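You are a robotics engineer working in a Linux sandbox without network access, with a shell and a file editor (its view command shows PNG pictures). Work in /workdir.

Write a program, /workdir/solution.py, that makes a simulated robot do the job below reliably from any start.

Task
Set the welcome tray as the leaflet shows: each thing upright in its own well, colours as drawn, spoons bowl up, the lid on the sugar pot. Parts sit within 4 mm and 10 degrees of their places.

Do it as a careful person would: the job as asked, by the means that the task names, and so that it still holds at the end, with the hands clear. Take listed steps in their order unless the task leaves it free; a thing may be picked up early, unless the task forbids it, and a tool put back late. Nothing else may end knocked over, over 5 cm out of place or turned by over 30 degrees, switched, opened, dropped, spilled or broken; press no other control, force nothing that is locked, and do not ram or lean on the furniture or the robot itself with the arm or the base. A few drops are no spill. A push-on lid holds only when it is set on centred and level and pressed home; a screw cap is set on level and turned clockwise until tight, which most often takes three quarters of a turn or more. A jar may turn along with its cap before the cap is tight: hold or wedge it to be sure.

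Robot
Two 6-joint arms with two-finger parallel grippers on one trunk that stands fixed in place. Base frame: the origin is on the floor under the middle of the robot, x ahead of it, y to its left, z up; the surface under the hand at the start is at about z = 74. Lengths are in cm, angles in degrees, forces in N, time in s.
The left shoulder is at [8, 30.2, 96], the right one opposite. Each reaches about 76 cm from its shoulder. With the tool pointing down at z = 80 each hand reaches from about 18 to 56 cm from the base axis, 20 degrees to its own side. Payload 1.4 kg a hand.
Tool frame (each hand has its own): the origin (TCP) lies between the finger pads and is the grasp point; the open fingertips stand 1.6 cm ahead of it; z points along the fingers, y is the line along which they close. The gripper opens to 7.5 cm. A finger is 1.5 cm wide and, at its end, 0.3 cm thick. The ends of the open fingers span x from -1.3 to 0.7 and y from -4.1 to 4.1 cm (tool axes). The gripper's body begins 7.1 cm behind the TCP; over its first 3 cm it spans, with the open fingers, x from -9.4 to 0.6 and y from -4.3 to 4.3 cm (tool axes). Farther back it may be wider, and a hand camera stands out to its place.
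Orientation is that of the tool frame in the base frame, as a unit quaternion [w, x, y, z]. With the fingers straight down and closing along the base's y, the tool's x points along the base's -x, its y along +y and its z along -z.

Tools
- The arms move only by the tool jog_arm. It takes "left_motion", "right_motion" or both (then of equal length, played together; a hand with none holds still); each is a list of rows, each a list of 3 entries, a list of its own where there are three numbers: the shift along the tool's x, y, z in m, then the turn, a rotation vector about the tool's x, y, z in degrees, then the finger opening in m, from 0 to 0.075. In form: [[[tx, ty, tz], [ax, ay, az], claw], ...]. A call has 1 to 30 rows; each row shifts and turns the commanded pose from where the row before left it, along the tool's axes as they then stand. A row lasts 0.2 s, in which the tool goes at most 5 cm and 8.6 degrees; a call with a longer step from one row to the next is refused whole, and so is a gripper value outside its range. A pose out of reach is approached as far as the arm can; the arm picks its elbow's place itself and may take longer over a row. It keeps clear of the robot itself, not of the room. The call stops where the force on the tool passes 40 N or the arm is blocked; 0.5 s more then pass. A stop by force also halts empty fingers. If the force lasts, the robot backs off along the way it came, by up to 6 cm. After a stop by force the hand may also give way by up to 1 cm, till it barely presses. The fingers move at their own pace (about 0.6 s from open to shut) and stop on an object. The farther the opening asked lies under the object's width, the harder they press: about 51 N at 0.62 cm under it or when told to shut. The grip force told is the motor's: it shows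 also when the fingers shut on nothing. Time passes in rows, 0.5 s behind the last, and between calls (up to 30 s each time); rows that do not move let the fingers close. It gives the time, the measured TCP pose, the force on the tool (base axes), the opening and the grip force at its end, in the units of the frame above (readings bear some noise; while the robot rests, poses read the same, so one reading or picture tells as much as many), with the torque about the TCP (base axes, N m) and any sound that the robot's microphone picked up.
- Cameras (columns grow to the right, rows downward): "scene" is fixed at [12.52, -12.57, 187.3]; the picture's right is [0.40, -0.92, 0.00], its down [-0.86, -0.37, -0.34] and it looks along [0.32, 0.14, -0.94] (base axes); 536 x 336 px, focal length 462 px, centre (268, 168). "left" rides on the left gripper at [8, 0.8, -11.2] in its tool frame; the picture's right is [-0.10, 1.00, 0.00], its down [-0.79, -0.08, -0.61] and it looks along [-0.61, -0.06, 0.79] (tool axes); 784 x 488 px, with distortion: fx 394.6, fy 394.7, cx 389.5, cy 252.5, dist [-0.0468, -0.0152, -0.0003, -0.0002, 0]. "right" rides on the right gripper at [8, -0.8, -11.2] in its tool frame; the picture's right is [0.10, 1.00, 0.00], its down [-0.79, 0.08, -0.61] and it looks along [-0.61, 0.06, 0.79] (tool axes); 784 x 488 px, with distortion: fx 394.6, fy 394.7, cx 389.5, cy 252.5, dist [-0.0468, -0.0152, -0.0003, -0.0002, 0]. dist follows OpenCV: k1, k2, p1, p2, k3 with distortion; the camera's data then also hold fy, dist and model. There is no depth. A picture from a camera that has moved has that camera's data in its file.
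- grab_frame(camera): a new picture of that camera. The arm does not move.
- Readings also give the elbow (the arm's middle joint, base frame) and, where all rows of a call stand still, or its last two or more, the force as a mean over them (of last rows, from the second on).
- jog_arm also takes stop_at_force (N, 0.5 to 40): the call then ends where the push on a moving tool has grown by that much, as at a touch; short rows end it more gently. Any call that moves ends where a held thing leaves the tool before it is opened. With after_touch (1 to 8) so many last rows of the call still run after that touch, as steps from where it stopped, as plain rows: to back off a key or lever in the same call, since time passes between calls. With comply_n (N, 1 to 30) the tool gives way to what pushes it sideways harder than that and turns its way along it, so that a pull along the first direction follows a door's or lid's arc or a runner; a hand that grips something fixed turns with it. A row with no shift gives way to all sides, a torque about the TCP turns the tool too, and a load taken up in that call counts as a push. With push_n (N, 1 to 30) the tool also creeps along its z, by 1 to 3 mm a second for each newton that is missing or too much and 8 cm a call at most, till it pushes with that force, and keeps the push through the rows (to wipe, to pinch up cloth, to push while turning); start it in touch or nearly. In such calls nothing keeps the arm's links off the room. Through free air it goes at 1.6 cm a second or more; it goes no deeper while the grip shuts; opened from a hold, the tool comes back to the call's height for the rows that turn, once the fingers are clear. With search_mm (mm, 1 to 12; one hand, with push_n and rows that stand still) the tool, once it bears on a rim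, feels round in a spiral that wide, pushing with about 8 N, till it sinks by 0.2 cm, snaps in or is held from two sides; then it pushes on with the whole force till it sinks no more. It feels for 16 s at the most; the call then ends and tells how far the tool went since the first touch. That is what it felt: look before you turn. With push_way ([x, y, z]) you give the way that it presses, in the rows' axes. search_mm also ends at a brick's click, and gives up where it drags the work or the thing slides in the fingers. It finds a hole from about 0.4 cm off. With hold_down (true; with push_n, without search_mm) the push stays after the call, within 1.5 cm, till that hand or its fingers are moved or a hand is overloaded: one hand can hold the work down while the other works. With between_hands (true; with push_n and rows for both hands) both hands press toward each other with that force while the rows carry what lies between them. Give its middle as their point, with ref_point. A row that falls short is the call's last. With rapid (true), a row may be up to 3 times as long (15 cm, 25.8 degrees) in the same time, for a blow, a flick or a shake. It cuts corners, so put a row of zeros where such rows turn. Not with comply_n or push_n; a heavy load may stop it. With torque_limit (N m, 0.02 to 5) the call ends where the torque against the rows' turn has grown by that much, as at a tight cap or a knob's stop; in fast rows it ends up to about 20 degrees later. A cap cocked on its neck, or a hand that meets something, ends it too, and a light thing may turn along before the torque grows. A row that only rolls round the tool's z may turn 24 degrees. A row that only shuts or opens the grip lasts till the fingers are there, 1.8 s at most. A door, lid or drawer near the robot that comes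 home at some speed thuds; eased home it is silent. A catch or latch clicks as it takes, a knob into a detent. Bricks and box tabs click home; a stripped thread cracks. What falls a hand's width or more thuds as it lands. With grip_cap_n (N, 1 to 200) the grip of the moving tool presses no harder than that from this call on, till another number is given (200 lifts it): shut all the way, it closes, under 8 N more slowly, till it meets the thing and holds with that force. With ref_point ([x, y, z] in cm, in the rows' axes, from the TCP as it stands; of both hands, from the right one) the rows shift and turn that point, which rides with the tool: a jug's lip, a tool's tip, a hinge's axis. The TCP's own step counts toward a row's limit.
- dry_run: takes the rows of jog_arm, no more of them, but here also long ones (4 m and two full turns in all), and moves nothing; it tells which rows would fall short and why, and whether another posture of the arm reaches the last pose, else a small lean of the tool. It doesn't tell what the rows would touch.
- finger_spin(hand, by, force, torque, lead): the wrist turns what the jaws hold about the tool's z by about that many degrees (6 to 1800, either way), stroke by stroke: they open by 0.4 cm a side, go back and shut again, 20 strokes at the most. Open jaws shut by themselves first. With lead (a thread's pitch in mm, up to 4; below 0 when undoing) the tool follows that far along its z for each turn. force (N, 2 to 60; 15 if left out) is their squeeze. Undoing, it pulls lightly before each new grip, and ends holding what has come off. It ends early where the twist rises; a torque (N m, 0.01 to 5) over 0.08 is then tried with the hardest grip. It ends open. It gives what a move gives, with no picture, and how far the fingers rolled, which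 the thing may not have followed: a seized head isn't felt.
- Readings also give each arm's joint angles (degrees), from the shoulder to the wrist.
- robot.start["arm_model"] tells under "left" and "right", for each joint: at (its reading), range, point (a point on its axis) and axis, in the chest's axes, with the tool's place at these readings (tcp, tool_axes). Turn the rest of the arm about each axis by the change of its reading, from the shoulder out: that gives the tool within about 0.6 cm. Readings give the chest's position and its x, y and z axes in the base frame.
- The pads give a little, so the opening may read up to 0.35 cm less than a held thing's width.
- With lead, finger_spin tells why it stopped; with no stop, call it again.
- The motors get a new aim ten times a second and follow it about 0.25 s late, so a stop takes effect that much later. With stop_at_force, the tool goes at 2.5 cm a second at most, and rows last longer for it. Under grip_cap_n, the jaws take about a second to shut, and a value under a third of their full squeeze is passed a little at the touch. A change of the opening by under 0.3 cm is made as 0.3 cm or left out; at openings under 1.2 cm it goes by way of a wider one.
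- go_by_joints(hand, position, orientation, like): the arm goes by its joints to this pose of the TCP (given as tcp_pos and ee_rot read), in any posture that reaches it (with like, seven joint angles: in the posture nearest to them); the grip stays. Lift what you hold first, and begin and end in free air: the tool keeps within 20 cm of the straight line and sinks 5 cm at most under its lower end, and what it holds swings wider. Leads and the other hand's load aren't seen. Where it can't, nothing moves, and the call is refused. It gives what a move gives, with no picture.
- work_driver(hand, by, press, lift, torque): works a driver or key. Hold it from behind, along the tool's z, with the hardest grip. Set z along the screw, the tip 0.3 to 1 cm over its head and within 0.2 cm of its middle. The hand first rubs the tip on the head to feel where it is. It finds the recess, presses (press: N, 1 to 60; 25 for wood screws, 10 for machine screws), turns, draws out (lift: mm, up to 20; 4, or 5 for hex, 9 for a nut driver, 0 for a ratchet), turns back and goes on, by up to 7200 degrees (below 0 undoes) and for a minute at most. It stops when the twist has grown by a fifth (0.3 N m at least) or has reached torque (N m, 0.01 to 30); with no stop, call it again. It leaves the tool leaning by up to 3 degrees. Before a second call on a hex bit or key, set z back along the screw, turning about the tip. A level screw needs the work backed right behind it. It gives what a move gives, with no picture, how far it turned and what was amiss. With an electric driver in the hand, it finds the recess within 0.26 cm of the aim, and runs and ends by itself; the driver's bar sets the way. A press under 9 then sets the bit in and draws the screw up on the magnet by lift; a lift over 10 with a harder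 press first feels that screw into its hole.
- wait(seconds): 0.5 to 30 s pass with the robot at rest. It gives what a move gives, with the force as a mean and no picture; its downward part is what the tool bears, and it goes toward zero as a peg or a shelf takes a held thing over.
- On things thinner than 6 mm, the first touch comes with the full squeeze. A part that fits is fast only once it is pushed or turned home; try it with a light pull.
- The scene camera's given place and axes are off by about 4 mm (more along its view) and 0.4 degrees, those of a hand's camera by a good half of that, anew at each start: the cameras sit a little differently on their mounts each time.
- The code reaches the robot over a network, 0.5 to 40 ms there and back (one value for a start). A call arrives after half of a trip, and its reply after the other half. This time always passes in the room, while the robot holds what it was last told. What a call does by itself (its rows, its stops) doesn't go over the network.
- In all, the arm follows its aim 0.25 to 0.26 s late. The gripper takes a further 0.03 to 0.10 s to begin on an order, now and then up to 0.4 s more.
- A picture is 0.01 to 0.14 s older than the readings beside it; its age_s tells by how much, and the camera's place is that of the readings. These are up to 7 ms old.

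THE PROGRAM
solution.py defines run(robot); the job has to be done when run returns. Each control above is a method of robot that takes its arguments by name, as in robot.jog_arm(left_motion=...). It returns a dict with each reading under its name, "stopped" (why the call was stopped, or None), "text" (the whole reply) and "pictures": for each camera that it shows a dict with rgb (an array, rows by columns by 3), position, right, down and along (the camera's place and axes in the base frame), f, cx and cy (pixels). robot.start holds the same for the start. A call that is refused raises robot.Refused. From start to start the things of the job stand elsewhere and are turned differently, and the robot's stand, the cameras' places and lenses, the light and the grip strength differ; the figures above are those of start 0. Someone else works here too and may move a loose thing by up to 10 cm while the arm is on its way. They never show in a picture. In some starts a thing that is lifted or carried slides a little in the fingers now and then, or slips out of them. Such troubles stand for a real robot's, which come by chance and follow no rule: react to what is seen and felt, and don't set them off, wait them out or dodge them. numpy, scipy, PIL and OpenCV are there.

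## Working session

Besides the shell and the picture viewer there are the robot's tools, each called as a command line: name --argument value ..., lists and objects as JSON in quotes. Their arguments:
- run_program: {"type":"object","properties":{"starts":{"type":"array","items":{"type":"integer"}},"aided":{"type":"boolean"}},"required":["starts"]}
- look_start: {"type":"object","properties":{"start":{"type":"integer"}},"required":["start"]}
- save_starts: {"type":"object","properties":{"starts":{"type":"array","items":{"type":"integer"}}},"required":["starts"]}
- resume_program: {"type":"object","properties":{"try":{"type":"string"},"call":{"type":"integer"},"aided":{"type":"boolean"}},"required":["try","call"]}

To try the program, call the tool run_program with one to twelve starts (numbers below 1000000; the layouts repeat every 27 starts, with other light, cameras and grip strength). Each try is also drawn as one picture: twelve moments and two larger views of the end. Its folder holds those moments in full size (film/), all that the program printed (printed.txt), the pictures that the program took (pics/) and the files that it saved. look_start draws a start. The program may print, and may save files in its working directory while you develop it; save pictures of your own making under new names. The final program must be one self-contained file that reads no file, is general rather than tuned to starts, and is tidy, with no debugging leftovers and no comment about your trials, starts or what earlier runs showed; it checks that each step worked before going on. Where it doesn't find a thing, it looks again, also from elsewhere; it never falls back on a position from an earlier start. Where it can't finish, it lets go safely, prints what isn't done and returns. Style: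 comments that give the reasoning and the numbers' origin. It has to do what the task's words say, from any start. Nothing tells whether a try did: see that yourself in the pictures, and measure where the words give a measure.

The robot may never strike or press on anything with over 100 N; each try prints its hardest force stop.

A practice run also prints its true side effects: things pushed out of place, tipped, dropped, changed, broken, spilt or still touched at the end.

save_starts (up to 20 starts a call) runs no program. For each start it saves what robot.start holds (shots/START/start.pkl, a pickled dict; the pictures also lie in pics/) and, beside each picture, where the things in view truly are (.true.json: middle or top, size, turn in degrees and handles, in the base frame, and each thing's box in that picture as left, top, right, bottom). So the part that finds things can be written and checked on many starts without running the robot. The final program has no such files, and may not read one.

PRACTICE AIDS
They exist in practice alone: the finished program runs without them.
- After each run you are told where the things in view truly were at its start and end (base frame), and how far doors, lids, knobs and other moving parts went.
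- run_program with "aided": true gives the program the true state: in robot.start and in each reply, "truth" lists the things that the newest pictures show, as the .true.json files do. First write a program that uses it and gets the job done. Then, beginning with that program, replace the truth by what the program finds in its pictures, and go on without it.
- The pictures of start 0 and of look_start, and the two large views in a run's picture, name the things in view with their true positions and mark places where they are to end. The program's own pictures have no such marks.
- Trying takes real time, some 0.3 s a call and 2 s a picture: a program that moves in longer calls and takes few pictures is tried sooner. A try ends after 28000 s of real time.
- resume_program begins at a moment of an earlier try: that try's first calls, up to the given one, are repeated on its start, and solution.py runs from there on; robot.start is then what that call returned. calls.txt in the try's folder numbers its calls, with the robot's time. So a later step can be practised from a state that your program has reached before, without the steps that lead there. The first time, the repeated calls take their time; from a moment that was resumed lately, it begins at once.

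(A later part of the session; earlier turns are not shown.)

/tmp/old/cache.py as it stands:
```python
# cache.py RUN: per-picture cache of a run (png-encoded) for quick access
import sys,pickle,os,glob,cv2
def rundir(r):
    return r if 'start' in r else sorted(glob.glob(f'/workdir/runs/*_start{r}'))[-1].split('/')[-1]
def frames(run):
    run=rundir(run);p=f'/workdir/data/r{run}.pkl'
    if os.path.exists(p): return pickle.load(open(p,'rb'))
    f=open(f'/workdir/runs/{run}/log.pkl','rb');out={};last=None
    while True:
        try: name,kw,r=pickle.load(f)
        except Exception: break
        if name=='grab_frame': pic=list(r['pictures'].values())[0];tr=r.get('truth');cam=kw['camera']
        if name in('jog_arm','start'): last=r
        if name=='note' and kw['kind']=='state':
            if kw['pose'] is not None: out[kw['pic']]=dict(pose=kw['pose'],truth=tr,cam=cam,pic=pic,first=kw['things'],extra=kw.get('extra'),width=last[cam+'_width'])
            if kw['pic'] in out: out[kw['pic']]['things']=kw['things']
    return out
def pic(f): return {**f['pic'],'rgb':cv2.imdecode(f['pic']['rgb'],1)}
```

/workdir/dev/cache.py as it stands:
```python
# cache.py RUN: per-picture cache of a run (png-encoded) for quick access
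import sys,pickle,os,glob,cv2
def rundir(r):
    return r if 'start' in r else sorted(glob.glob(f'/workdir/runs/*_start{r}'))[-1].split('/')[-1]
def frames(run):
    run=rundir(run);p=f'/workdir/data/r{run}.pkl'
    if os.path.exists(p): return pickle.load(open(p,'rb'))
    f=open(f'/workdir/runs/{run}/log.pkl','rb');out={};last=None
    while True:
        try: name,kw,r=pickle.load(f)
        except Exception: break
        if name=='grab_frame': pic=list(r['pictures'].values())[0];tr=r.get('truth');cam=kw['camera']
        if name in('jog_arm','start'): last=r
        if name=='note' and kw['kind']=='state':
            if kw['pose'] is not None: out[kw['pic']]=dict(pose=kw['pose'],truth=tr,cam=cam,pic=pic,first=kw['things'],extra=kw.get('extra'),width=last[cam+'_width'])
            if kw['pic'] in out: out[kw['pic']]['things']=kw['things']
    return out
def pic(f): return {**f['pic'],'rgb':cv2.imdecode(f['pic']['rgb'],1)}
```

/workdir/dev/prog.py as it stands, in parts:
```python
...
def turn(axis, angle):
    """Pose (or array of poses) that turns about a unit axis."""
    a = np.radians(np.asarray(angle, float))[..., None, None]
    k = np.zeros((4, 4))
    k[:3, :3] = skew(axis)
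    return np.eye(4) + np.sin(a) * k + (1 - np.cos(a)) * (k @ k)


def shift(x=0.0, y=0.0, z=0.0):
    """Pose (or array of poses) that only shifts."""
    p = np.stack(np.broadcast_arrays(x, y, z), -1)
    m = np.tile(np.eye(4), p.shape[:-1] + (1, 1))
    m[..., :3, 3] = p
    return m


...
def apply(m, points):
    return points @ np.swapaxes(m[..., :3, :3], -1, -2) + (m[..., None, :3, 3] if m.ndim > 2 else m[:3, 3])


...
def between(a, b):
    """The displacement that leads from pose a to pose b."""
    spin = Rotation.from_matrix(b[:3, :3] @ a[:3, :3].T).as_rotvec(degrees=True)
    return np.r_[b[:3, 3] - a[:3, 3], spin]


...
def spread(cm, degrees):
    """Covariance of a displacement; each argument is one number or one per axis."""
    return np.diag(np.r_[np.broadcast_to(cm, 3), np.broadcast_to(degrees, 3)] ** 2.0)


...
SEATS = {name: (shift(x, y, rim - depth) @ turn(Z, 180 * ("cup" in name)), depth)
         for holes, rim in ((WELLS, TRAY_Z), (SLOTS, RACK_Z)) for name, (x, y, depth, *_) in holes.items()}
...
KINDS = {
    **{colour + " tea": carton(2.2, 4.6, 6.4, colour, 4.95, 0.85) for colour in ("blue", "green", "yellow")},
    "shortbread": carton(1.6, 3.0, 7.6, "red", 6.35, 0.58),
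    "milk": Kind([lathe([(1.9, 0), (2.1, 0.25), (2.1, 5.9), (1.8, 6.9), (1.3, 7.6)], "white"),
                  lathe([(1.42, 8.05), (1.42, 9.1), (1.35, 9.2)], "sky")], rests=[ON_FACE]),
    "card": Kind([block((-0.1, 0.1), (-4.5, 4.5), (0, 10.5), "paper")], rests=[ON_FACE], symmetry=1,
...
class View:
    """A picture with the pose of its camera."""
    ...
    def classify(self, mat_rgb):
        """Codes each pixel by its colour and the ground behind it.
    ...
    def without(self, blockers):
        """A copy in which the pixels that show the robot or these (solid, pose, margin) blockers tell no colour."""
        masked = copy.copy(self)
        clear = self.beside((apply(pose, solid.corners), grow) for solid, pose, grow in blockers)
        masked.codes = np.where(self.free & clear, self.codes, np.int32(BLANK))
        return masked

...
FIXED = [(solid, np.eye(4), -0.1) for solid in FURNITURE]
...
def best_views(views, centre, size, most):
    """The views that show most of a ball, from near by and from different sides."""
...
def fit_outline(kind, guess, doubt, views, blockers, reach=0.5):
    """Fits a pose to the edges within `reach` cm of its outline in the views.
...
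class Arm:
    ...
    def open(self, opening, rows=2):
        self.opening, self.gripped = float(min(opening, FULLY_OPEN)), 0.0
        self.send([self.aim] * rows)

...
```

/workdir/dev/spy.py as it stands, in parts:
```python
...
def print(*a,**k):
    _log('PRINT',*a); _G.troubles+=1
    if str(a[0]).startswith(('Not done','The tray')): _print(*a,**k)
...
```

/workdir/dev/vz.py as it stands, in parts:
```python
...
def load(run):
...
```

```bash
cd /workdir/dev; export OMP_NUM_THREADS=1; python ov.py 030_start8 35 -37 38:card:9 -39 2>&1 | tail -3; cat ../src/40_things.py
```

```text
# ------------------------------------------------------------------------ finding and measuring

FIXED = [(solid, np.eye(4), -0.1) for solid in FURNITURE]


def lowered(kind, poses):
    """The poses moved up or down until the thing just touches the ground."""
    points = apply(poses, kind.bumpers)
    return shift(z=(ground_height(points) - points[..., 2]).max(-1)) @ poses


def support(kind, poses, views, count):
    """The evidence for each pose, summed over its silhouettes, and their area; both in square cm."""
    points = apply(poses, kind.points[:count]).astype(np.float32)
    areas = kind.areas[:count] * (SKIN / count)
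    exposed = points[..., 2] > ground_height(points, TOPS) - 0.1
    total = area = 0
    for view in views:
        sight = view.eye - apply(poses[0], kind.middle)
        own = unit(sight) @ poses[:, :3, :3]
        weight = np.maximum(own @ areas.T, 0) * kind.bare[(own @ SIGHTS.T).argmax(1), :count] * exposed
        weight *= min(30 / np.linalg.norm(sight), 1)
        codes = lookup(view.codes, view.project(points))
        total = total + (EVIDENCE[kind.colours[:count], codes] * weight).sum(1)
        area = area + ((codes != BLANK) * weight).sum(1)
    return total, area


def best_views(views, centre, size, most):
    """The views that show most of a ball, from near by and from different sides."""
    ball = centre + size * grid(*[(-0.6, 0, 0.6)] * 3)
    sights = np.array([view.eye - centre for view in views])
    merit = np.array([np.mean(lookup(view.codes, view.project(ball)) != BLANK) for view in views])
    merit = merit * (merit > 0.3) / np.maximum(np.linalg.norm(sights, axis=1), 20) ** 2
    chosen = []
    while len(chosen) < most and merit.max() > 0:
        k = merit.argmax()
        chosen.append(views[k])
        merit *= np.clip(angle_between(sights, sights[k]) / 30 + 0.2, 0, 1)
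        merit[k] = 0
    return chosen


def search_pose(kind, spot, views, rng):
    """The pose near a spot that the colours support best: a random search for each way of lying."""
    def placed(xy, spin):
        return lowered(kind, shift(xy[:, 0], xy[:, 1]) @ spin @ shift(*-kind.middle))

    results = []
    for rest in kind.rests[not kind.stands:]:
        turns = kind.symmetry > 0 or abs(rest[2, 2]) < 0.9
        count = 500 if turns else 80
        xy = spot[:2] + rng.normal(0, 0.4 * kind.size, (count, 2))
        spin = turn(Z, rng.uniform(0, 360, count)) @ rest
        order = np.argsort(-support(kind, placed(xy, spin), views, 80)[0])[:12]
        xy, spin = xy[order], spin[order]
        for scale in (1, 0.6, 0.35, 0.2):
            parent = np.arange(120) % len(xy)
            moves = scale * (np.arange(120) >= len(xy))
            xy = xy[parent] + rng.normal(0, 0.6, (120, 2)) * moves[:, None]
            flips = 180 * (rng.random(120) < 0.25 * (moves > 0))
            spin = turn(Z, turns * (rng.normal(0, 25, 120) * moves + flips)) @ spin[parent]
            poses = placed(xy, spin)
            scores = support(kind, poses, views, int(110 / scale))[0]
            order = np.argsort(-scores)[:int(2 + 6 * scale)]
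            xy, spin = xy[order], spin[order]
        results.append(poses[order[0]])
        # Astride an edge of the mat, the tray or a well a thing leans, by up to some 25 degrees.
        around = np.c_[xy[0] + 0.8 * kind.size * grid((-1, 1), (-1, 1)), np.zeros(4)]
        if inside(xy[0], TRAY) or np.ptp(ground_height(around)) > 0:
            for scale in (1, 0.7, 0.45, 0.3, 0.2):
                parent = np.arange(200) % len(xy)
                moves = scale * (np.arange(200) >= len(xy))[:, None]
                xy = xy[parent] + rng.normal(0, 0.5, (200, 2)) * moves
                wobble = np.tile(np.eye(4), (200, 1, 1))
                wobble[:, :3, :3] = Rotation.from_rotvec(rng.normal(0, 14, (200, 3)) * moves, degrees=True).as_matrix()
                spin = wobble @ spin[parent]
                poses = placed(xy, spin)
                order = np.argsort(-support(kind, poses, views, int(110 / scale))[0])[:5]
                xy, spin = xy[order], spin[order]
            results.append(poses[order[0]])
    return np.array(results)


def outline(kind, pose, view, blockers):
    """Visible points on the silhouettes of a thing's solids: place, direction along, outward, colour."""
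    parts = []
    for solid in kind.outlined:
        corners = apply(pose, solid.corners)
        local = (corners - view.eye) @ view.pose[:3, :3]
        flat = (local[:, :2] / np.maximum(local[:, 2:], 0.1)).astype(np.float32)
        ring = corners[cv2.convexHull(flat * 400, returnPoints=False)[:, 0]]
        sides = np.roll(ring, -1, 0) - ring
        lengths = np.linalg.norm(np.cross(sides, unit(ring - view.eye)), axis=1) + 1e-9
        ends = np.cumsum(lengths)
        pitch = local[:, 2].mean() / 110          # some 3.5 pixels
        marks = np.arange(pitch / 2, ends[-1], pitch)
        k = np.searchsorted(ends, marks)
        points = ring[k] + sides[k] * (1 - (ends[k] - marks) / lengths[k])[:, None]
        outward = unit(np.cross(sides[k], points - view.eye))
        outward *= np.sign(((points - corners.mean(0)) * outward).sum(1))[:, None]
        seen = view.sees(points, [(s, pose, 0.02) for s in kind.solids if s is not solid] + blockers)
        parts.append([a[seen] for a in (points, unit(sides[k]), outward, np.full(len(k), COLOURS.index(solid.colour)))])
    return [np.concatenate(column) for column in zip(*parts)]


def outline_edges(kind, pose, view, blockers, span):
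    """Seeks a thing's outline in a view: the misses in pixels, their derivative and their weights."""
    points, along, outward, colours = outline(kind, pose, view, blockers)
    if len(points) < 8:
        return np.zeros(0), np.zeros((0, 6)), np.zeros(0)

    def strength(change, spots, across):
        """An edge counts for more where the thing's colour lies inside it and not outside."""
        inner, outer = (view.evidence(colours[:, None], spots + k * across[:, None]) for k in (-2, 2.5))
        return np.linalg.norm(change, axis=-1) * np.clip(0.5 + 0.3 * inner - 0.25 * outer, 0.15, 1)

    found, across, weight = view.edges(points, along, outward, span, strength)
    return *view.linearise(points, apply(pose, kind.middle), found, across), weight


def fit_outline(kind, guess, doubt, views, blockers, reach=0.5):
    """Fits a pose to the edges within `reach` cm of its outline in the views.

    `doubt` is the covariance of the guess, about the thing's middle.  Gives the pose, its
    covariance and the share of the visible outline that lies on an edge.
    """
    centred = start = guess @ shift(*kind.middle)
    firm = inv(doubt)
    blockers = [b for b in blockers if b[2] < 0 or np.linalg.norm(b[1][:2, 3] - guess[:2, 3]) < 22]
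    scale = [view.lens.focal[0] / np.linalg.norm(view.eye - start[:3, 3]) for view in views]
    for width in narrowing(np.clip(reach * max(scale), 3, 22)) + [2.5]:
        information, pull, hits = firm.copy(), firm @ between(centred, start), []
        for view, pixels_per_cm in zip(views, scale):
            span = max(width * pixels_per_cm / max(scale), 2.5)
            miss, slope, weight = outline_edges(kind, centred @ shift(*-kind.middle), view, blockers, span)
            w = robust(miss, weight, span)
            # Blur and rounded edges may shift a whole outline in or out, by half a pixel or so.
            swell = slope.T @ w / (w.sum() + 1 / 0.5 ** 2)
            information += slope.T * w @ slope - np.outer(swell, slope.T @ w)
            pull -= slope.T * w @ miss - swell * (w @ miss)
            hits.append((abs(miss) < 1.3) * np.minimum(weight * 5, 1))
        centred = nudge(centred, np.linalg.solve(information, pull))
    # A near view has many more points than a far one, but should not outvote it.
    votes = [min(len(h), 50) for h in hits]
    share = sum(vote * h.mean() for vote, h in zip(votes, hits) if vote) / max(sum(votes), 30)
    return centred @ shift(*-kind.middle), inv(information), share


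def levelled(kind, pose):
    """The pose set flat on the ground in the nearest way of lying, and by what angle it was turned."""
    options = []
    for rest in kind.rests:
        up = rest[2, :3]                  # the thing's own direction that points up when it lies so
        here = pose[2, :3]
        for k in range(kind.symmetry or 1):
            spin = 360 * k / kind.symmetry if kind.symmetry else np.degrees(np.arctan2(here[1], here[0]) - np.arctan2(up[1], up[0]))
            options.append(pose[:3, :3] @ turn(Z, spin)[:3, :3] @ up)
    up = max(options, key=lambda u: u[2])
    angle = angle_between(up, Z)
    centred = nudge(pose @ shift(*kind.middle), np.r_[0, 0, 0, unit(np.cross(up, Z)) * angle])
    return lowered(kind, centred @ shift(*-kind.middle)), angle


RESTING = spread((1, 1, 0.03), (0.2, 0.2, 15))


def astride(kind, pose):
    """Whether the thing stands so near a step in the ground that it may lean."""
    points = apply(pose, kind.bumpers)
    return np.ptp([ground_height(points + d) for d in grid((-0.4, 0.4), (-0.4, 0.4), [0])]) > 0


def measure(kind, guess, views, blockers, reach=0.5):
    """The pose of a thing at rest, and the share of its outline that fits."""
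    pose, _, share = fit_outline(kind, guess, spread(0.6, 10), views, blockers, reach)
    flat, angle = levelled(kind, pose)
    leans = astride(kind, pose)
    if angle < (8 if leans else 25):
        flat, _, flat_share = fit_outline(kind, flat, RESTING, views, blockers, 0.3)
        if angle < 3 or flat_share > share - (0.04 if leans else 0.15):
            return flat, flat_share
    return pose, share


def best_heading(kind, pose, views, known):
    """A cup's pose turned to where its handle shows beside it; the glossy wall itself tells little.

    Before or behind the cup the handle gives no evidence, so a `known` heading has a start of 1 square cm.
    """
    angles = np.arange(-180, 180, 4)
    poses = pose @ turn(Z, angles)
    scores = support(HANDLE, poses, [view.without([(kind.solids[0], pose, 0.15)]) for view in views], 400)[0]
    return poses[(sum(np.roll(scores, k) for k in (-1, 0, 0, 1)) / 4 + known * np.exp(-(angles / 20) ** 2)).argmax()]


def seats_near(name, point, reach):
    return [seat for seat, (pose, _) in SEATS.items() if sort_of(seat) == name and np.linalg.norm(pose[:2, 3] - point[:2]) < reach]


def examine(name, guess, views, blockers, reach=0.5, known=False):
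    """The thing as the views show it near a guess, with how well its outline and its colours fit."""
    kind = KINDS[name]
    thing = Thing(name, guess)
    if name == "cup":
        thing.pose = best_heading(kind, measure(kind, guess, views, blockers, reach)[0], views, known)
    thing.pose, thing.share = measure(kind, thing.pose, views, blockers, reach)
    for seat in seats_near(name, guess[:3, 3], 1.8) if guess[2, 2] > 0.9 else ():
        heading = np.degrees(np.arctan2(*(inv(SEATS[seat][0]) @ thing.pose)[1::-1, 0]))
        if kind.symmetry and name != "cup":
            heading = 180 * round(heading / 180) * kind.stands
        # The play of a well is 1 mm; a flat thing leans in its slot.
        carry = lever(kind.middle)
        doubt = carry @ spread(0.12, (1.2, 1.2, 3) if kind.stands else 3) @ carry.T
        pose, _, share = fit_outline(kind, SEATS[seat][0] @ turn(Z, heading), doubt, views, blockers, 0.4)
        # A thing that is caught on the rim is higher by half the well's depth, or leans by over 10 degrees.
        off = thing.centre - apply(pose, kind.middle)
        alike = np.linalg.norm(off[:2]) < 0.5 and off[2] < 0.35 and angle_between(thing.pose[:3, 2], Z) < 8
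        if share > thing.share - 0.12 or alike or not (kind.stands or thing.share > 0.75):
            thing.pose, thing.share, thing.seat = pose, share, seat
    (thing.evidence,), (thing.shown,) = support(kind, thing.pose[None], views, SKIN)
    return thing


def identify(name, spot, views, blockers, rng):
    """The likeliest pose of a named thing near a spot, as a Thing with its merit; None if it isn't there."""
    kind = KINDS[name]
    poses = search_pose(kind, spot, views, rng)
    total, area = support(kind, poses, views, SKIN)
    guesses = list(poses[(total > 0.8 * total.max()) & (total > 0.15 * (area + 5))])
    best = None
    for guess in guesses + [SEATS[seat][0] for seat in seats_near(name, spot, 4)]:
        thing = examine(name, guess, views, blockers)
        # Things stand far more often than they lie, and lie far more often than they stand on their heads.
        thing.merit = thing.evidence / len(views) * (0.5 + thing.share) * np.interp(thing.pose[2, 2], (-1, 0, 0.8), (0.75, 0.92, 1))
        if inside(thing.centre, TABLE) and thing.colour > 0.1 and thing.share > 0.25 and (not best or thing.merit > best.merit):
            best = thing
    return best


class Thing:
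    def __init__(self, name, pose, seat=None):
        self.name, self.kind, self.pose = name, KINDS[name], pose
        self.seat = seat                  # the well or slot in which it stands
        self.doubted = False              # whether it has had to be looked at from elsewhere
        self.share = 0.0                  # of its outline that lies on edges
        self.evidence = self.shown = 0.0  # for its colours, and the area that they were seen on

    @property
    def colour(self):
        return self.evidence / (self.shown + 4)

    @property
    def centre(self):
        return apply(self.pose, self.kind.middle)

    def blockers(self, grow=0.1):
        return [(solid, self.pose, grow) for solid in self.kind.solids]

    def prisms(self):
        """For each solid the circle or the rectangle round its plan, whichever is smaller."""
        for solid in self.kind.solids:
            corners = apply(self.pose, solid.corners)
            plan, top = corners[:, :2].astype(np.float32), corners[:, 2].max()
            middle, radius = cv2.minEnclosingCircle(plan)
            centre, (a, b), heading = cv2.minAreaRect(plan)
            yield (*middle, 0, 0, 0, radius, top) if np.pi * radius ** 2 < a * b else (*centre, heading, a / 2, b / 2, 0, top)


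def find_things(missing, views, known, rng):
    """Looks in the views for the named things, apart from the known ones; gives those it finds."""
    missing, found = list(missing), []
    xs, ys = (np.arange(low, high, 0.6) for low, high in TABLE)
    voxels = grid(xs, ys, (0.7, 1.9, 3.1, 4.3))
    voxels[:, 2] += ground_height(voxels, TOPS)
    pixels = [view.project(voxels).astype(np.float32) for view in views]
    for _ in range(3):
        others = [b for thing in known + found for b in thing.blockers(0.15)]
        rest = [view.without(others) for view in views]
        codes = np.array([lookup(view.codes, p) for view, p in zip(rest, pixels)])
        sightings = (codes != BLANK).sum(0)
        spots = []
        for name in dict.fromkeys(missing):
            colours = np.unique(KINDS[name].colours[:8])
            # A point inside a thing shows one of its colours in every picture.
            heat = (EVIDENCE[colours].max(0)[codes].sum(0) / (sightings + 1)).reshape(len(xs), len(ys), -1)
            heat = cv2.GaussianBlur(np.maximum(heat, 0).sum(-1).astype(np.float32), None, 1.3)
            peaks = np.argwhere((heat == cv2.dilate(heat, np.ones((7, 7)))) & (heat > 0.12))
            peaks = sorted(peaks, key=lambda p: -heat[tuple(p)])[:missing.count(name) + 3]
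            spots += [(name, np.array([xs[i], ys[j], MAT_Z + 2])) for i, j in peaks]
        offers = []
        for name, spot in spots:
            shown = best_views(rest, spot, 3, 6)
            offers.append(identify(name, spot, shown, others + FIXED, rng) if len(shown) >= 2 else None)
        # Of the offers for one place the one that explains most wins; of the places, the clearest.
        winners = []
        for thing in sorted(filter(None, offers), key=lambda t: -t.merit):
            if not any(overlap(thing, other) for other in known + found + winners):
                winners.append(thing)
        before = len(found)
        for thing in sorted(winners, key=lambda t: -t.colour * t.share):
            if thing.name in missing:
                found.append(thing)
                missing.remove(thing.name)
        if not missing or len(found) == before:
            break
    for k, thing in enumerate(found):
        others = [b for other in known + found if other is not thing for b in other.blockers()]
        shown = best_views([view.without(others) for view in views], thing.centre, thing.kind.size, 6)
        if shown:
            found[k] = examine(thing.name, thing.pose, shown, others + FIXED)
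    return found


def overlap(a, b):
    """Whether two things reach into each other by more than the pictures' errors explain."""
    if np.linalg.norm(a.centre - b.centre) > a.kind.size + b.kind.size:
        return False
    for first, second in ((a, b), (b, a)):
        points = apply(inv(second.pose) @ first.pose, np.vstack([first.kind.bumpers, first.kind.middle]))
        if (second.kind.hull.depth(points) > 0.5).any():
            return True
    return False
```

View /tmp/a.png

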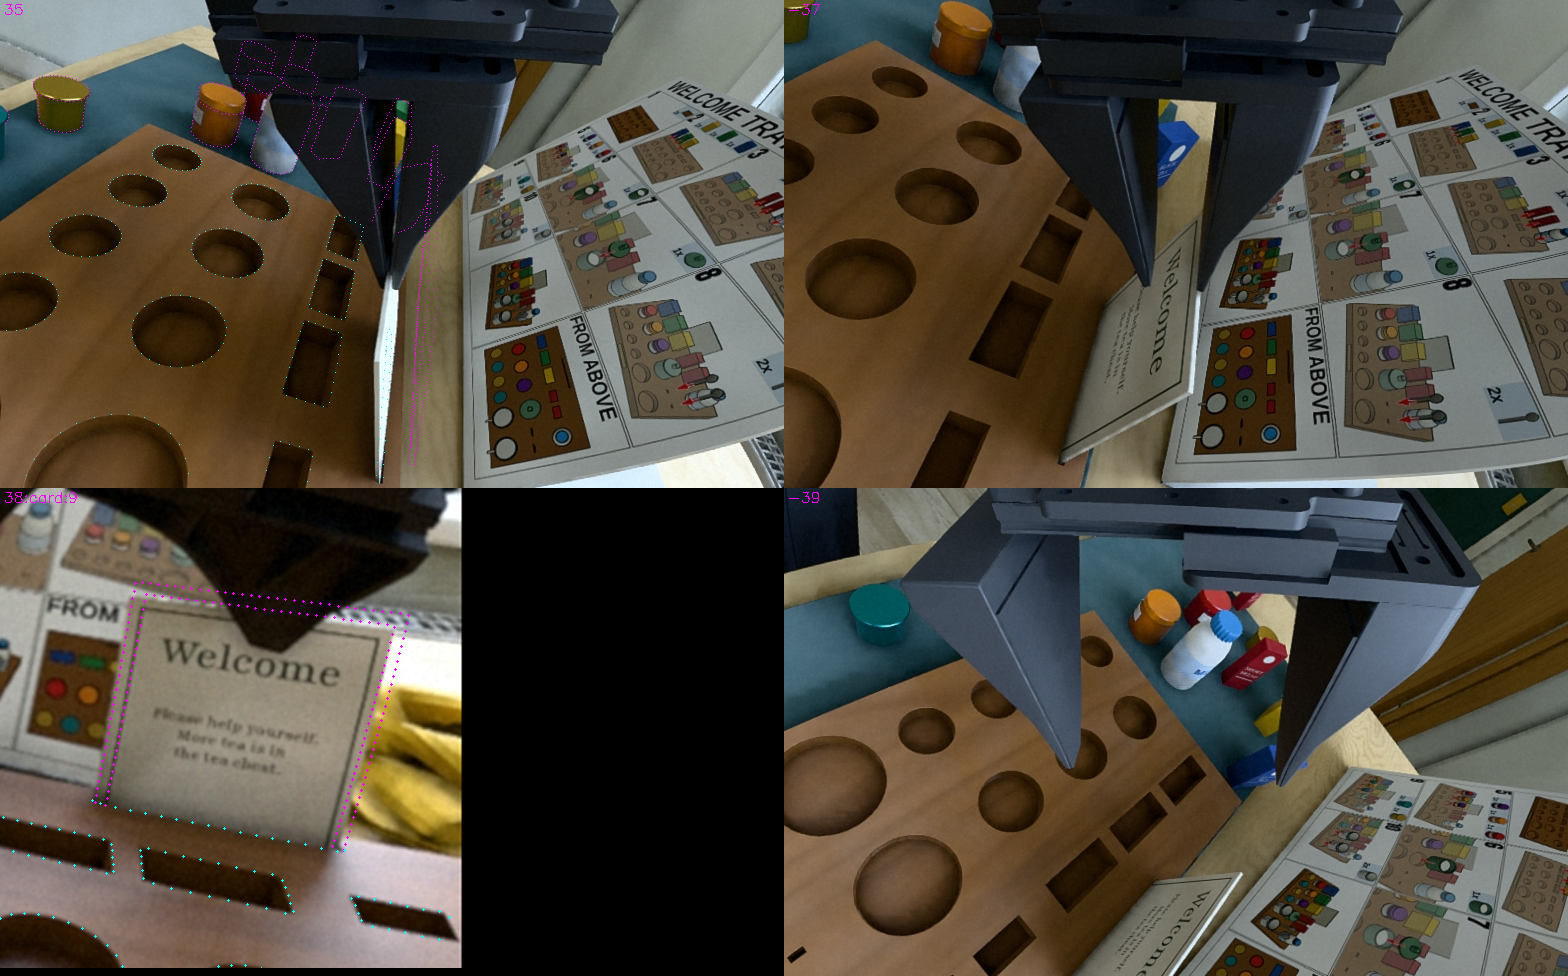

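```bash
cd /workdir; export OMP_NUM_THREADS=1; python - <<'E'
import json,glob
seen=set()
for f in glob.glob('shots/*/pics/*.true.json')+glob.glob('start0/pics/*.true.json'):
    d=json.load(open(f)); T=d if isinstance(d,list) else d.get('things',d)
    for t in T:
        if 'card' in t['name'] and len(seen)<3:
            s=json.dumps(t)
            if s not in seen: seen.add(s); print(f,s[:400])
E
cd dev; python - <<'E'
from prog import *
from cache import frames,pic
F=frames('030_start8')
vs=[]
for k,f in F.items() if isinstance(F,dict) else enumerate(F):
    if f is None or not 39<=k<=80: continue
    v=View(pic(f),f['pose']); v.free=np.unpackbits(f['extra']['free'])[:488*784].reshape(488,784).astype(bool) if 'extra' in f else None
    vs.append((k,v))
print(len(vs), list(F[40].keys()))
E
```

```text
42 ['pose', 'truth', 'cam', 'pic', 'first', 'extra', 'width', 'things']
```

```bash
cd /workdir/dev; export OMP_NUM_THREADS=1; cat cache.py; cat ../src/30_camera.py; sed -n 1,102p ../src/25_kinds.py
```

```text
# cache.py RUN: per-picture cache of a run (png-encoded) for quick access
import sys,pickle,os,glob,cv2
def rundir(r):
    return r if 'start' in r else sorted(glob.glob(f'/workdir/runs/*_start{r}'))[-1].split('/')[-1]
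def frames(run):
    run=rundir(run);p=f'/workdir/data/r{run}.pkl'
    if os.path.exists(p): return pickle.load(open(p,'rb'))
    f=open(f'/workdir/runs/{run}/log.pkl','rb');out={};last=None
    while True:
        try: name,kw,r=pickle.load(f)
        except Exception: break
        if name=='grab_frame': pic=list(r['pictures'].values())[0];tr=r.get('truth');cam=kw['camera']
        if name in('jog_arm','start'): last=r
        if name=='note' and kw['kind']=='state':
            if kw['pose'] is not None: out[kw['pic']]=dict(pose=kw['pose'],truth=tr,cam=cam,pic=pic,first=kw['things'],extra=kw.get('extra'),width=last[cam+'_width'])
            if kw['pic'] in out: out[kw['pic']]['things']=kw['things']
    return out
def pic(f): return {**f['pic'],'rgb':cv2.imdecode(f['pic']['rgb'],1)}


# ----------------------------------------------------------------------------------- pictures

def camera_pose(picture):
    m = np.eye(4)
    m[:3] = np.c_[picture["right"], picture["down"], picture["along"], picture["position"]]
    return m


class Lens:
    def __init__(self, picture):
        self.focal = np.array([picture["f"], picture.get("fy", picture["f"])])
        self.centre = np.array([picture["cx"], picture["cy"]])
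        self.dist = picture.get("dist", np.zeros(5))
        self.shape = picture["rgb"].shape[:2]

    def rays(self, stride):
        """The direction, in the camera's frame, of every so-many-th pixel."""
        v, u = np.mgrid[stride // 2:self.shape[0]:stride, stride // 2:self.shape[1]:stride]
        pixels = np.stack([u, v], -1)
        rays = np.dstack([(pixels - self.centre) / self.focal, np.ones(u.shape)])
        for _ in range(5):
            rays[..., :2] += (pixels - self.project(rays)) / self.focal
        return rays

    def project(self, points):
        """Pixels of points in the camera's frame; those beside or behind it land off the picture."""
        depth = np.maximum(points[..., 2], 0.01)
        x, y = points[..., 0] / depth, points[..., 1] / depth
        k1, k2, p1, p2 = self.dist[:4]
        r2 = np.minimum(x * x + y * y, 2.5)
        gain = 1 + k1 * r2 + k2 * r2 * r2
        bent = np.stack([x * gain + 2 * p1 * x * y + p2 * (r2 + 2 * x * x),
                         y * gain + p1 * (r2 + 2 * y * y) + 2 * p2 * x * y], -1)
        return np.clip(bent * self.focal + self.centre, -5000, 5000)

    def free_mask(self, mount=None, width=None, margin=4):
        """Pixels clear of the picture's border, of the hand's body and, given their opening, of the fingers."""
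        free = np.zeros(self.shape, np.uint8)
        free[1:-1, 1:-1] = 1
        if mount is not None:
            back = inv(mount)
            for corners in finger_pieces(width) if width is not None else ():
                cv2.fillConvexPoly(free, cv2.convexHull(self.project(apply(back, corners)).astype(np.int32)), 0)
            free[int(self.project(apply(back, np.array([FINGER_FRONT, 0, -5.0])))[1]):] = 0
        return cv2.erode(free, np.ones((2 * margin + 1,) * 2, np.uint8)) > 0


def lookup(image, pixels):
    """The image's values at the nearest pixels; its border stands for all that lies outside."""
    u = np.clip(np.rint(pixels[..., 0]), 0, image.shape[1] - 1).astype(int)
    v = np.clip(np.rint(pixels[..., 1]), 0, image.shape[0] - 1).astype(int)
    return image[v, u]


def sample(image, pixels):
    """The image's values, interpolated, on a two-dimensional array of pixel positions."""
    return cv2.remap(image, pixels.astype(np.float32), None, cv2.INTER_LINEAR, borderMode=cv2.BORDER_REPLICATE)


class View:
    """A picture with the pose of its camera."""

    def __init__(self, picture, pose):
        self.lens = Lens(picture)
        self.rgb = picture["rgb"]
        self.free = self.lens.free_mask()       # the pixels that are not taken up by the robot
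        self.with_fingers = self.free           # the same and those that show its fingers
        self.pose = pose
        self.codes = None

    @property
    def eye(self):
        return self.pose[:3, 3]

    def project(self, points):
        return self.lens.project((points - self.eye) @ self.pose[:3, :3])

    def sees(self, points, blockers=()):
        """Which points are in the picture and behind none of the (solid, pose, margin) blockers."""
        seen = lookup(self.free, self.project(points))
        for solid, pose, grow in blockers:
            if seen.any():
                seen[seen] = ~solid.hides(pose, self.eye, points[seen], grow)
        return seen

    def classify(self, mat_rgb):
        """Codes each pixel by its colour and the ground behind it.

        The colours are balanced on the mat; `mat_rgb` is how that looked in the camera's last
        picture, and how it looks now is given back.
        """
        rays = self.lens.rays(4) @ self.pose[:3, :3].T
        ground = np.full(rays.shape[:2], 3, np.uint8)
        for label, area, z in ((1, TABLE, TABLE_Z), (0, MAT, MAT_Z), (1, RACK, RACK_Z), (2, TRAY, MAT_Z), (2, TRAY, TRAY_Z)):
            ground[inside(self.eye + rays * (self.eye[2] - z) / np.maximum(-rays[..., 2:], 0.01), area)] = label
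        seen = self.rgb[2::4, 2::4][(ground == 0) & self.free[2::4, 2::4]]
        if mat_rgb is not None:
            seen = seen[abs(features(seen) - features(mat_rgb)).max(1) < 0.5]
        if len(seen) > 600 or mat_rgb is None:
            mat_rgb = np.median(seen, 0) if len(seen) else MAT_RGB
        # A bright mat may be its sheen as well as the exposure, so brightness is only half evened out.
        balance = ((features(MAT_RGB) - features(mat_rgb)) * (1, 1, 0.5)).astype(np.float32)
        steps = squash(features(cv2.GaussianBlur(self.rgb, (3, 3), 0)) + balance) * LEVELS
        cell = np.ravel_multi_index(tuple(np.moveaxis(steps.astype(int), -1, 0)), LEVELS, mode="clip")
        ground = cv2.resize(ground, self.rgb.shape[1::-1], interpolation=cv2.INTER_NEAREST).astype(np.int32)
        self.codes = (ground * CELLS + cell).astype(np.int32)
        return mat_rgb

    def beside(self, bodies):
        """Which pixels show none of these convex bodies, given as (corners, margin)."""
        mask = np.ones(self.lens.shape, np.uint8)
        for corners, grow in bodies:
            corners = (corners - self.eye) @ self.pose[:3, :3]
            if corners[:, 2].min() > 1:
                hull = cv2.convexHull(self.lens.project(corners).astype(np.int32))
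                cv2.fillConvexPoly(mask, hull, 0)
                cv2.polylines(mask, [hull], True, 0, 1 + int(max(grow, 0) * 2 * self.lens.focal[0] / corners[:, 2].mean()))
        return mask > 0

    def without(self, blockers):
        """A copy in which the pixels that show the robot or these (solid, pose, margin) blockers tell no colour."""
        masked = copy.copy(self)
        clear = self.beside((apply(pose, solid.corners), grow) for solid, pose, grow in blockers)
        masked.codes = np.where(self.free & clear, self.codes, np.int32(BLANK))
        return masked

    def evidence(self, colours, pixels):
        return EVIDENCE[colours, lookup(self.codes, pixels)]

    def edges(self, points, along, outward, span, strength):
        """Looks for an edge within `span` pixels across each point of an outline.

        strength(change, spots) rates the relative change of colour, going inward, at each spot.
        Gives each edge's pixel, its direction across, and a weight that is 0 where there is none.
        """
        pixels = self.project(points)
        tangent = unit(self.project(points + 0.01 * along) - pixels)
        across = np.c_[-tangent[:, 1], tangent[:, 0]]
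        across *= np.sign(((self.project(points + 0.01 * outward) - pixels) * across).sum(1))[:, None]
        pitch = 0.5 if span < 8 else 1.0
        steps = np.arange(-span - 2 * pitch, span + 2.1 * pitch, pitch)
        spots = pixels[:, None] + steps[:, None] * across[:, None]
        colour = sum(sample(self.rgb, spots + k * tangent[:, None]).astype(np.float32) for k in (-1.5, 0, 1.5)) / 3
        # 10 grey levels keep the grain of dark parts from counting as a large relative change.
        change = (colour[:, :-2] - colour[:, 2:]) / (2 * pitch) / (colour.mean(1, keepdims=True) + 10)
        rating, steps = strength(change, spots[:, 1:-1], across), steps[1:-1]
        rating = rating * lookup(self.free, spots[:, 1:-1])
        peak = (rating[:, 1:-1] >= rating[:, :-2]) & (rating[:, 1:-1] >= rating[:, 2:])
        k = np.argmax(rating[:, 1:-1] * peak * np.exp(-0.5 * (steps[1:-1] / span) ** 2), 1) + 1
        rows = np.arange(len(k))
        before, best, after = rating[rows, k - 1], rating[rows, k], rating[rows, k + 1]
        offset = steps[k] + pitch * np.clip(0.5 * (before - after) / np.minimum(before - 2 * best + after, -1e-6), -1, 1)
        weight = np.clip((best - 0.025) / 0.08, 0, 1) * peak[rows, k - 1]
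        return pixels + offset[:, None] * across, across, weight

    def linearise(self, points, centre, found, across):
        """How far the points project from the edges found, and how that changes if they move together."""
        pixels = self.project(points)
        slope = np.stack([((self.project(points + 0.001 * axis) - pixels) * across).sum(1) for axis in (X, Y, Z)], 1) * 1000
        return ((pixels - found) * across).sum(1), np.c_[slope, np.cross(points - centre, slope) * np.radians(1)]


def robust(miss, weight, span):
    """Weights (1 / pixel squared) that fade for edges far off.

    Neighbouring points err together, so each counts as a third of a measurement.
    """
    sigma = max(span / 3.5, 0.6)
    return weight / (1 + (miss / sigma) ** 2) ** 2 / sigma ** 2 / 3


def narrowing(span):
    """Search widths, in pixels, from a first one down to the finest."""
    spans = [span]
    while spans[-1] > 3:
        spans.append(spans[-1] * 0.72)
    return spans + [2.5]


def align(view, guess, doubt, blockers, tries=1):
    """Sets the view's pose so that the furniture's edges fit its picture.

    `guess` and its covariance `doubt` are what was known before.  With several tries the fit also
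    starts from poses scattered accordingly.  Gives the information matrix of the picture alone and
    how many edge points fit, as a count and as a share of those in sight.
    """
    view.pose = guess
    points, outward, change, when = np.split(LANDMARKS, [3, 6, 9], axis=1)
    facing = np.sign(((view.eye - points) * outward).sum(1))
    keep = (when[:, 0] == 0) | (when[:, 0] == facing)
    for solid, pose, grow in blockers:
        keep[keep] = ~solid.hides(pose, view.eye, points[keep], grow)
    points, outward, change = points[keep], outward[keep], change[keep]
    firm = inv(doubt)
    wobble = np.sqrt(np.trace(doubt[:3, :3])) / 25 + np.radians(np.sqrt(np.trace(doubt[3:, 3:])))
    first_span = np.clip(1.5 * view.lens.focal[0] * wobble, 5, 20)
    scatter = np.random.default_rng(0).multivariate_normal(np.zeros(6), doubt, tries)
    scatter[0] = 0
    best = (0, 0.0, guess, np.zeros((6, 6)))
    for step in scatter:
        view.pose = nudge(guess, step)
        for span in narrowing(first_span):
            i = view.sees(points)
            if i.sum() < 12:
                break
            found, across, weight = view.edges(points[i], np.cross(Z, outward[i]), outward[i], span,
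                                               lambda c, *_: (c * change[i, None]).sum(-1))
            miss, slope = view.linearise(points[i], view.eye, found, across)
            w = robust(miss, weight, span)
            information = slope.T * w @ slope
            pull = slope.T * w @ miss - firm @ between(guess, view.pose)
            view.pose = nudge(view.pose, np.linalg.solve(information + firm, pull))
        else:
            fits = (abs(miss) < 1) & (weight > 0.1)
            if fits.sum() > best[0]:
                best = (fits.sum(), fits.mean(), view.pose, information)
    view.pose = best[2]
    return best[3], best[0], best[1]


def find_tray(picture):
    """The base frame's pose in the tray's frame, from the scene camera; None if the tray is hidden."""
    view = View(picture, camera_pose(picture))
    # Seen from above at one pixel a centimetre, the mat is bluish, the tray and the table reddish.
    xs, ys = np.arange(-5.0, 100), np.arange(-100.0, 100)
    pixels = view.project(grid(xs, ys, [MAT_Z + 1])).reshape(len(xs), len(ys), 2)
    colour = sample(view.rgb, pixels).astype(np.float32)
    redness = np.clip((colour[..., 0] - colour[..., 2]) / (colour[..., 0] + colour[..., 2] + 30), -0.15, 0.15)
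    plan = grid(np.arange(-25.0, 16), np.arange(-48.0, 49))
    pattern = np.where(inside(plan, MAT) & ~inside(plan, TRAY) & ~inside(plan, RACK), -1, 1).reshape(41, 97)
    match = cv2.matchTemplate(redness * lookup(view.free, pixels), (pattern - pattern.mean()).astype(np.float32), cv2.TM_CCORR)
    i, j = np.unravel_index(match.argmax(), match.shape)
    base = shift(-25 - xs[i], -48 - ys[j])
    guess = base @ camera_pose(picture)
    # The camera is off by 0.4 cm and 0.4 degrees; the tray's place and heading are still rough.
    carry = lever(guess[:3, 3] - (0, 0, TRAY_Z))
    rough = carry @ spread((1.5, 1.5, 0.01), (0.01, 0.01, 2)) @ carry.T
    doubt = rough + spread(0.4, 0.4)
    _, count, _ = align(view, guess, doubt, [(solid, np.eye(4), -0.1) for solid in FURNITURE], tries=30)
    if count < 150:
        return None
    step = inv(carry) @ rough @ inv(doubt) @ between(guess, view.pose)
    return shift(step[0], step[1]) @ turn(Z, step[5]) @ base


# --------------------------------------------------------------------------- the sorts of things

class Kind:
    """The shape and colours of one sort of thing.  Its origin is under its middle, x is its front."""

    def __init__(self, solids, marks=(), rests=(), symmetry=0, lines=()):
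        """`marks` are (colour, test of points) pairs, `rests` the ways to lie beside standing upright.

        `symmetry` is how often it looks the same in a full turn about its z; 0 stands for round.
        `lines` are thin plates whose outlines show on its surface.
        """
        self.solids, self.rests, self.symmetry = solids, [np.eye(4), *rests], symmetry
        self.hull = Solid(np.vstack([s.corners for s in solids]))
        self.height = self.hull.corners[:, 2].max()
        self.middle = np.array([0, 0, self.height / 2])
        self.stands = np.ptp(self.hull.corners[:, 0]) > 1          # a flatter thing falls over
        self.size = np.linalg.norm(self.hull.corners - self.middle, axis=1).max()
        self.outlined = [*solids, *lines]

        # Points on the surface, from a sequence that spreads any number of the first ones evenly.
        faces = np.vstack([s.corners[s.hull.simplices] for s in solids])
        owner = np.concatenate([np.full(len(s.hull.simplices), k) for k, s in enumerate(solids)])
        normals = np.vstack([s.hull.equations[:, :3] for s in solids])
        order = np.lexsort((np.arctan2(normals[:, 1], normals[:, 0]).round(2), normals[:, 2].round(1), owner))
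        faces, owner, normals = faces[order], owner[order], normals[order]
        sides = faces[:, 1:] - faces[:, :1]
        area = np.cumsum(np.linalg.norm(np.cross(sides[:, 0], sides[:, 1]), axis=1)) / 2
        draws = (0.5 + np.arange(SKIN)[:, None] * np.array([0.618034, 0.414214, 0.732051])) % 1
        k, uv = np.searchsorted(area, draws[:, 0] * area[-1]), draws[:, 1:]
        uv = np.where(uv.sum(1, keepdims=True) > 1, 1 - uv, uv)
        self.points = faces[k, 0] + (uv[..., None] * sides[k]).sum(1)
        self.areas = normals[k] * area[-1] / SKIN
        self.colours = np.array([COLOURS.index(s.colour) for s in solids])[owner[k]]
        for colour, test in marks:
            self.colours[test(*self.points.T)] = COLOURS.index(colour)
        self.bare = np.ones((len(SIGHTS), SKIN), bool)        # from which sides no other solid hides a point
        for (j, solid), (row, sight) in itertools.product(enumerate(solids * (len(solids) > 1)), zip(self.bare, SIGHTS)):
            row[owner[k] != j] &= ~solid.hides(np.eye(4), 100 * sight, self.points[owner[k] != j], 0.01)
        corners = self.hull.corners[self.hull.hull.vertices]
        self.bumpers = np.vstack([corners[::1 if len(corners) < 30 else 2], self.points[:120]])


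SKIN = 1200
SIGHTS = np.array([turn(Z, 137.5 * k)[:3, :3] @ (np.sqrt(1 - z * z), 0, z) for k, z in enumerate(np.linspace(-1, 1, 200))])
ON_FACE, ON_SIDE, ON_HEAD = turn(Y, 90), turn(X, 90), turn(X, 180)


def carton(depth, width, height, colour, dot_z, dot_radius):
    """The white dot on both faces tells the top from the bottom."""
    dot = ("white", lambda x, y, z: np.hypot(y, z - dot_z) < dot_radius)
    return Kind([block((-depth / 2, depth / 2), (-width / 2, width / 2), (0, height), colour)], [dot],
                [ON_FACE, ON_SIDE, ON_HEAD], 2)


def jar(colour):
    return Kind([lathe([(1.8, 0), (1.97, 0.2), (1.97, 3.3), (1.8, 3.5)], colour + " jam"),
                 lathe([(2.0, 3.5), (2.0, 4.3), (1.9, 4.4)], colour)], rests=[ON_FACE, ON_HEAD])


def capsule(colour):
    return Kind([lathe([(1.25, 0), (1.42, 0.17), (1.55, 2.88)], colour), lathe([(1.8, 2.88), (1.8, 3.0)], colour)],
                rests=[turn(Y, 84), ON_HEAD])


def rim(radius, height, colour):
    return lathe([(radius, height + 0.03), (radius, height + 0.04)], colour)


def oval(half_x, half_y, low, high, colour):
    a, b = np.radians(grid(np.arange(0, 360, 30), np.arange(-90, 91, 22.5))).T
    return Solid(np.c_[half_x * np.cos(b) * np.cos(a), half_y * np.cos(b) * np.sin(a),
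                       (low + high + (high - low) * np.sin(b)) / 2], colour)


def slab(corners, thickness, colour):
    """A plate with these (x, z) corners."""
    return Solid([(x, side * thickness / 2, z) for x, z in corners for side in (1, -1)], colour)


HANDLE = Kind([slab(corners, 0.55, "white") for corners in (
    [(2.85, 4.3), (2.85, 4.85), (4.4, 4.85), (4.4, 4.3)], [(4.4, 1.8), (4.4, 4.85), (4.95, 4.3), (4.95, 2.35)],
    [(2.85, 1.8), (2.85, 2.35), (4.4, 2.35), (4.4, 1.8)])])
KINDS = {
    **{colour + " tea": carton(2.2, 4.6, 6.4, colour, 4.95, 0.85) for colour in ("blue", "green", "yellow")},
    "shortbread": carton(1.6, 3.0, 7.6, "red", 6.35, 0.58),
    "milk": Kind([lathe([(1.9, 0), (2.1, 0.25), (2.1, 5.9), (1.8, 6.9), (1.3, 7.6)], "white"),
                  lathe([(1.42, 8.05), (1.42, 9.1), (1.35, 9.2)], "sky")], rests=[ON_FACE]),
    "card": Kind([block((-0.1, 0.1), (-4.5, 4.5), (0, 10.5), "paper")], rests=[ON_FACE], symmetry=1,
                 lines=[block((0.13 * side, 0.14 * side), (-4.1, 4.1), (0.4, 10.1), "paper") for side in (1, -1)]),
    **{colour + " jam": jar(colour) for colour in ("red", "orange", "purple")},
    "pot": Kind([lathe([(2.4, 0), (2.6, 0.2), (2.6, 3.9), (2.5, 4.0)], "celadon")],
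                [("sugar", lambda x, y, z: (z > 3.9) & (np.hypot(x, y) < 2.2))], [ON_FACE], lines=[rim(2.2, 4.0, "celadon")]),
    "lid": Kind([lathe([(2.05, 0), (2.05, 0.7)], "celadon"), lathe([(2.6, 0.7), (2.6, 1.0), (0.7, 1.45)], "celadon"),
                 lathe([(0.65, 1.45), (0.65, 2.55), (0.5, 2.7)], "celadon")], rests=[turn(Y, 140)]),
    "spoon": Kind([block((-0.1, 0.1), (-0.4, 0.4), (0, 7.6), "steel"), oval(0.25, 1.1, 7.3, 10.7, "steel")],
                  rests=[ON_FACE], symmetry=1),
    **{colour + " capsule": capsule(colour) for colour in ("gold", "teal")},
    "cup": Kind([lathe([(2.65, 0), (2.85, 0.25), (2.85, 5.7), (2.8, 5.8)], "white"), *HANDLE.solids],
                rests=[turn(X, 90) @ turn(Z, a) for a in (-35, 90, 215)] + [ON_HEAD], symmetry=1, lines=[rim(2.62, 5.8, "white")]),
}
```

```bash
cd /workdir/dev; export OMP_NUM_THREADS=1; cat >> cache.py <<'E'
def view(f,P):
    import numpy as np
    v=P.View(pic(f),f['pose']);e=f['extra']
    v.free,v.with_fingers=(np.unpackbits(e[k])[:488*784].reshape(488,784)>0 for k in('free','wf'))
    v.classify(e['arms'][f['cam']]['mat']);return v
E
python - <<'E'
from prog import *
import prog
from cache import frames,view
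F=frames('030_start8')
vs=[view(F[k],prog) for k in range(39,62)]
K=KINDS['card'];home=SEATS['card'][0]
vs=best_views([v.without([]) for v in vs],apply(home,K.middle),4,8)
print(len(vs))
for dz in (0,-.4,-.7,-1):
  for l in (-6,-3,0,3,6):
    p,_,s=fit_outline(K,shift(z=dz)@home@turn(Y,l),spread(.3,3),vs,FIXED,.4)
    if s>.6: print(dz,l,'->',between(home,p),round(s,2))
E
grep -ho "welcome card[^;]*" ../runs/*/calls.txt ../runs/*/*.txt 2>/dev/null | sort | uniq -c | head
```

```text
8
0 0 -> [ 0.11757214  0.04440633 -0.36927503  0.19222257  1.13265514 -0.01291702] 0.7
0 3 -> [ 0.07877724  0.05440433 -0.10949895  0.20128242  3.66704494  0.43300393] 0.74
0 6 -> [ 0.08473562  0.05920284  0.18836713  0.26410124  4.26030534 -0.64329087] 0.63
-0.4 3 -> [ 0.0581874   0.05661281 -0.6586727   0.13863001  3.43168491  0.26146168] 0.9
-0.4 6 -> [ 0.0639494   0.0491634  -0.18720705  0.21683798  4.36108386 -0.26479657] 0.74
-0.7 3 -> [ 0.03255089  0.05470906 -0.85570334  0.11927421  3.73584189  0.05757874] 0.82
-0.7 6 -> [ 4.99546623e-03  5.22769795e-02 -4.12710496e-01  2.59657498e-01
  5.23624527e+00 -1.06944123e+00] 0.66
-1 3 -> [ 0.02289486  0.03777762 -0.8957393  -0.00813546  3.76153104  0.31713772] 0.8
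-1 6 -> [ 0.05376873  0.04556156 -0.71427008  0.10729287  3.9098738  -0.36932253] 0.78
```

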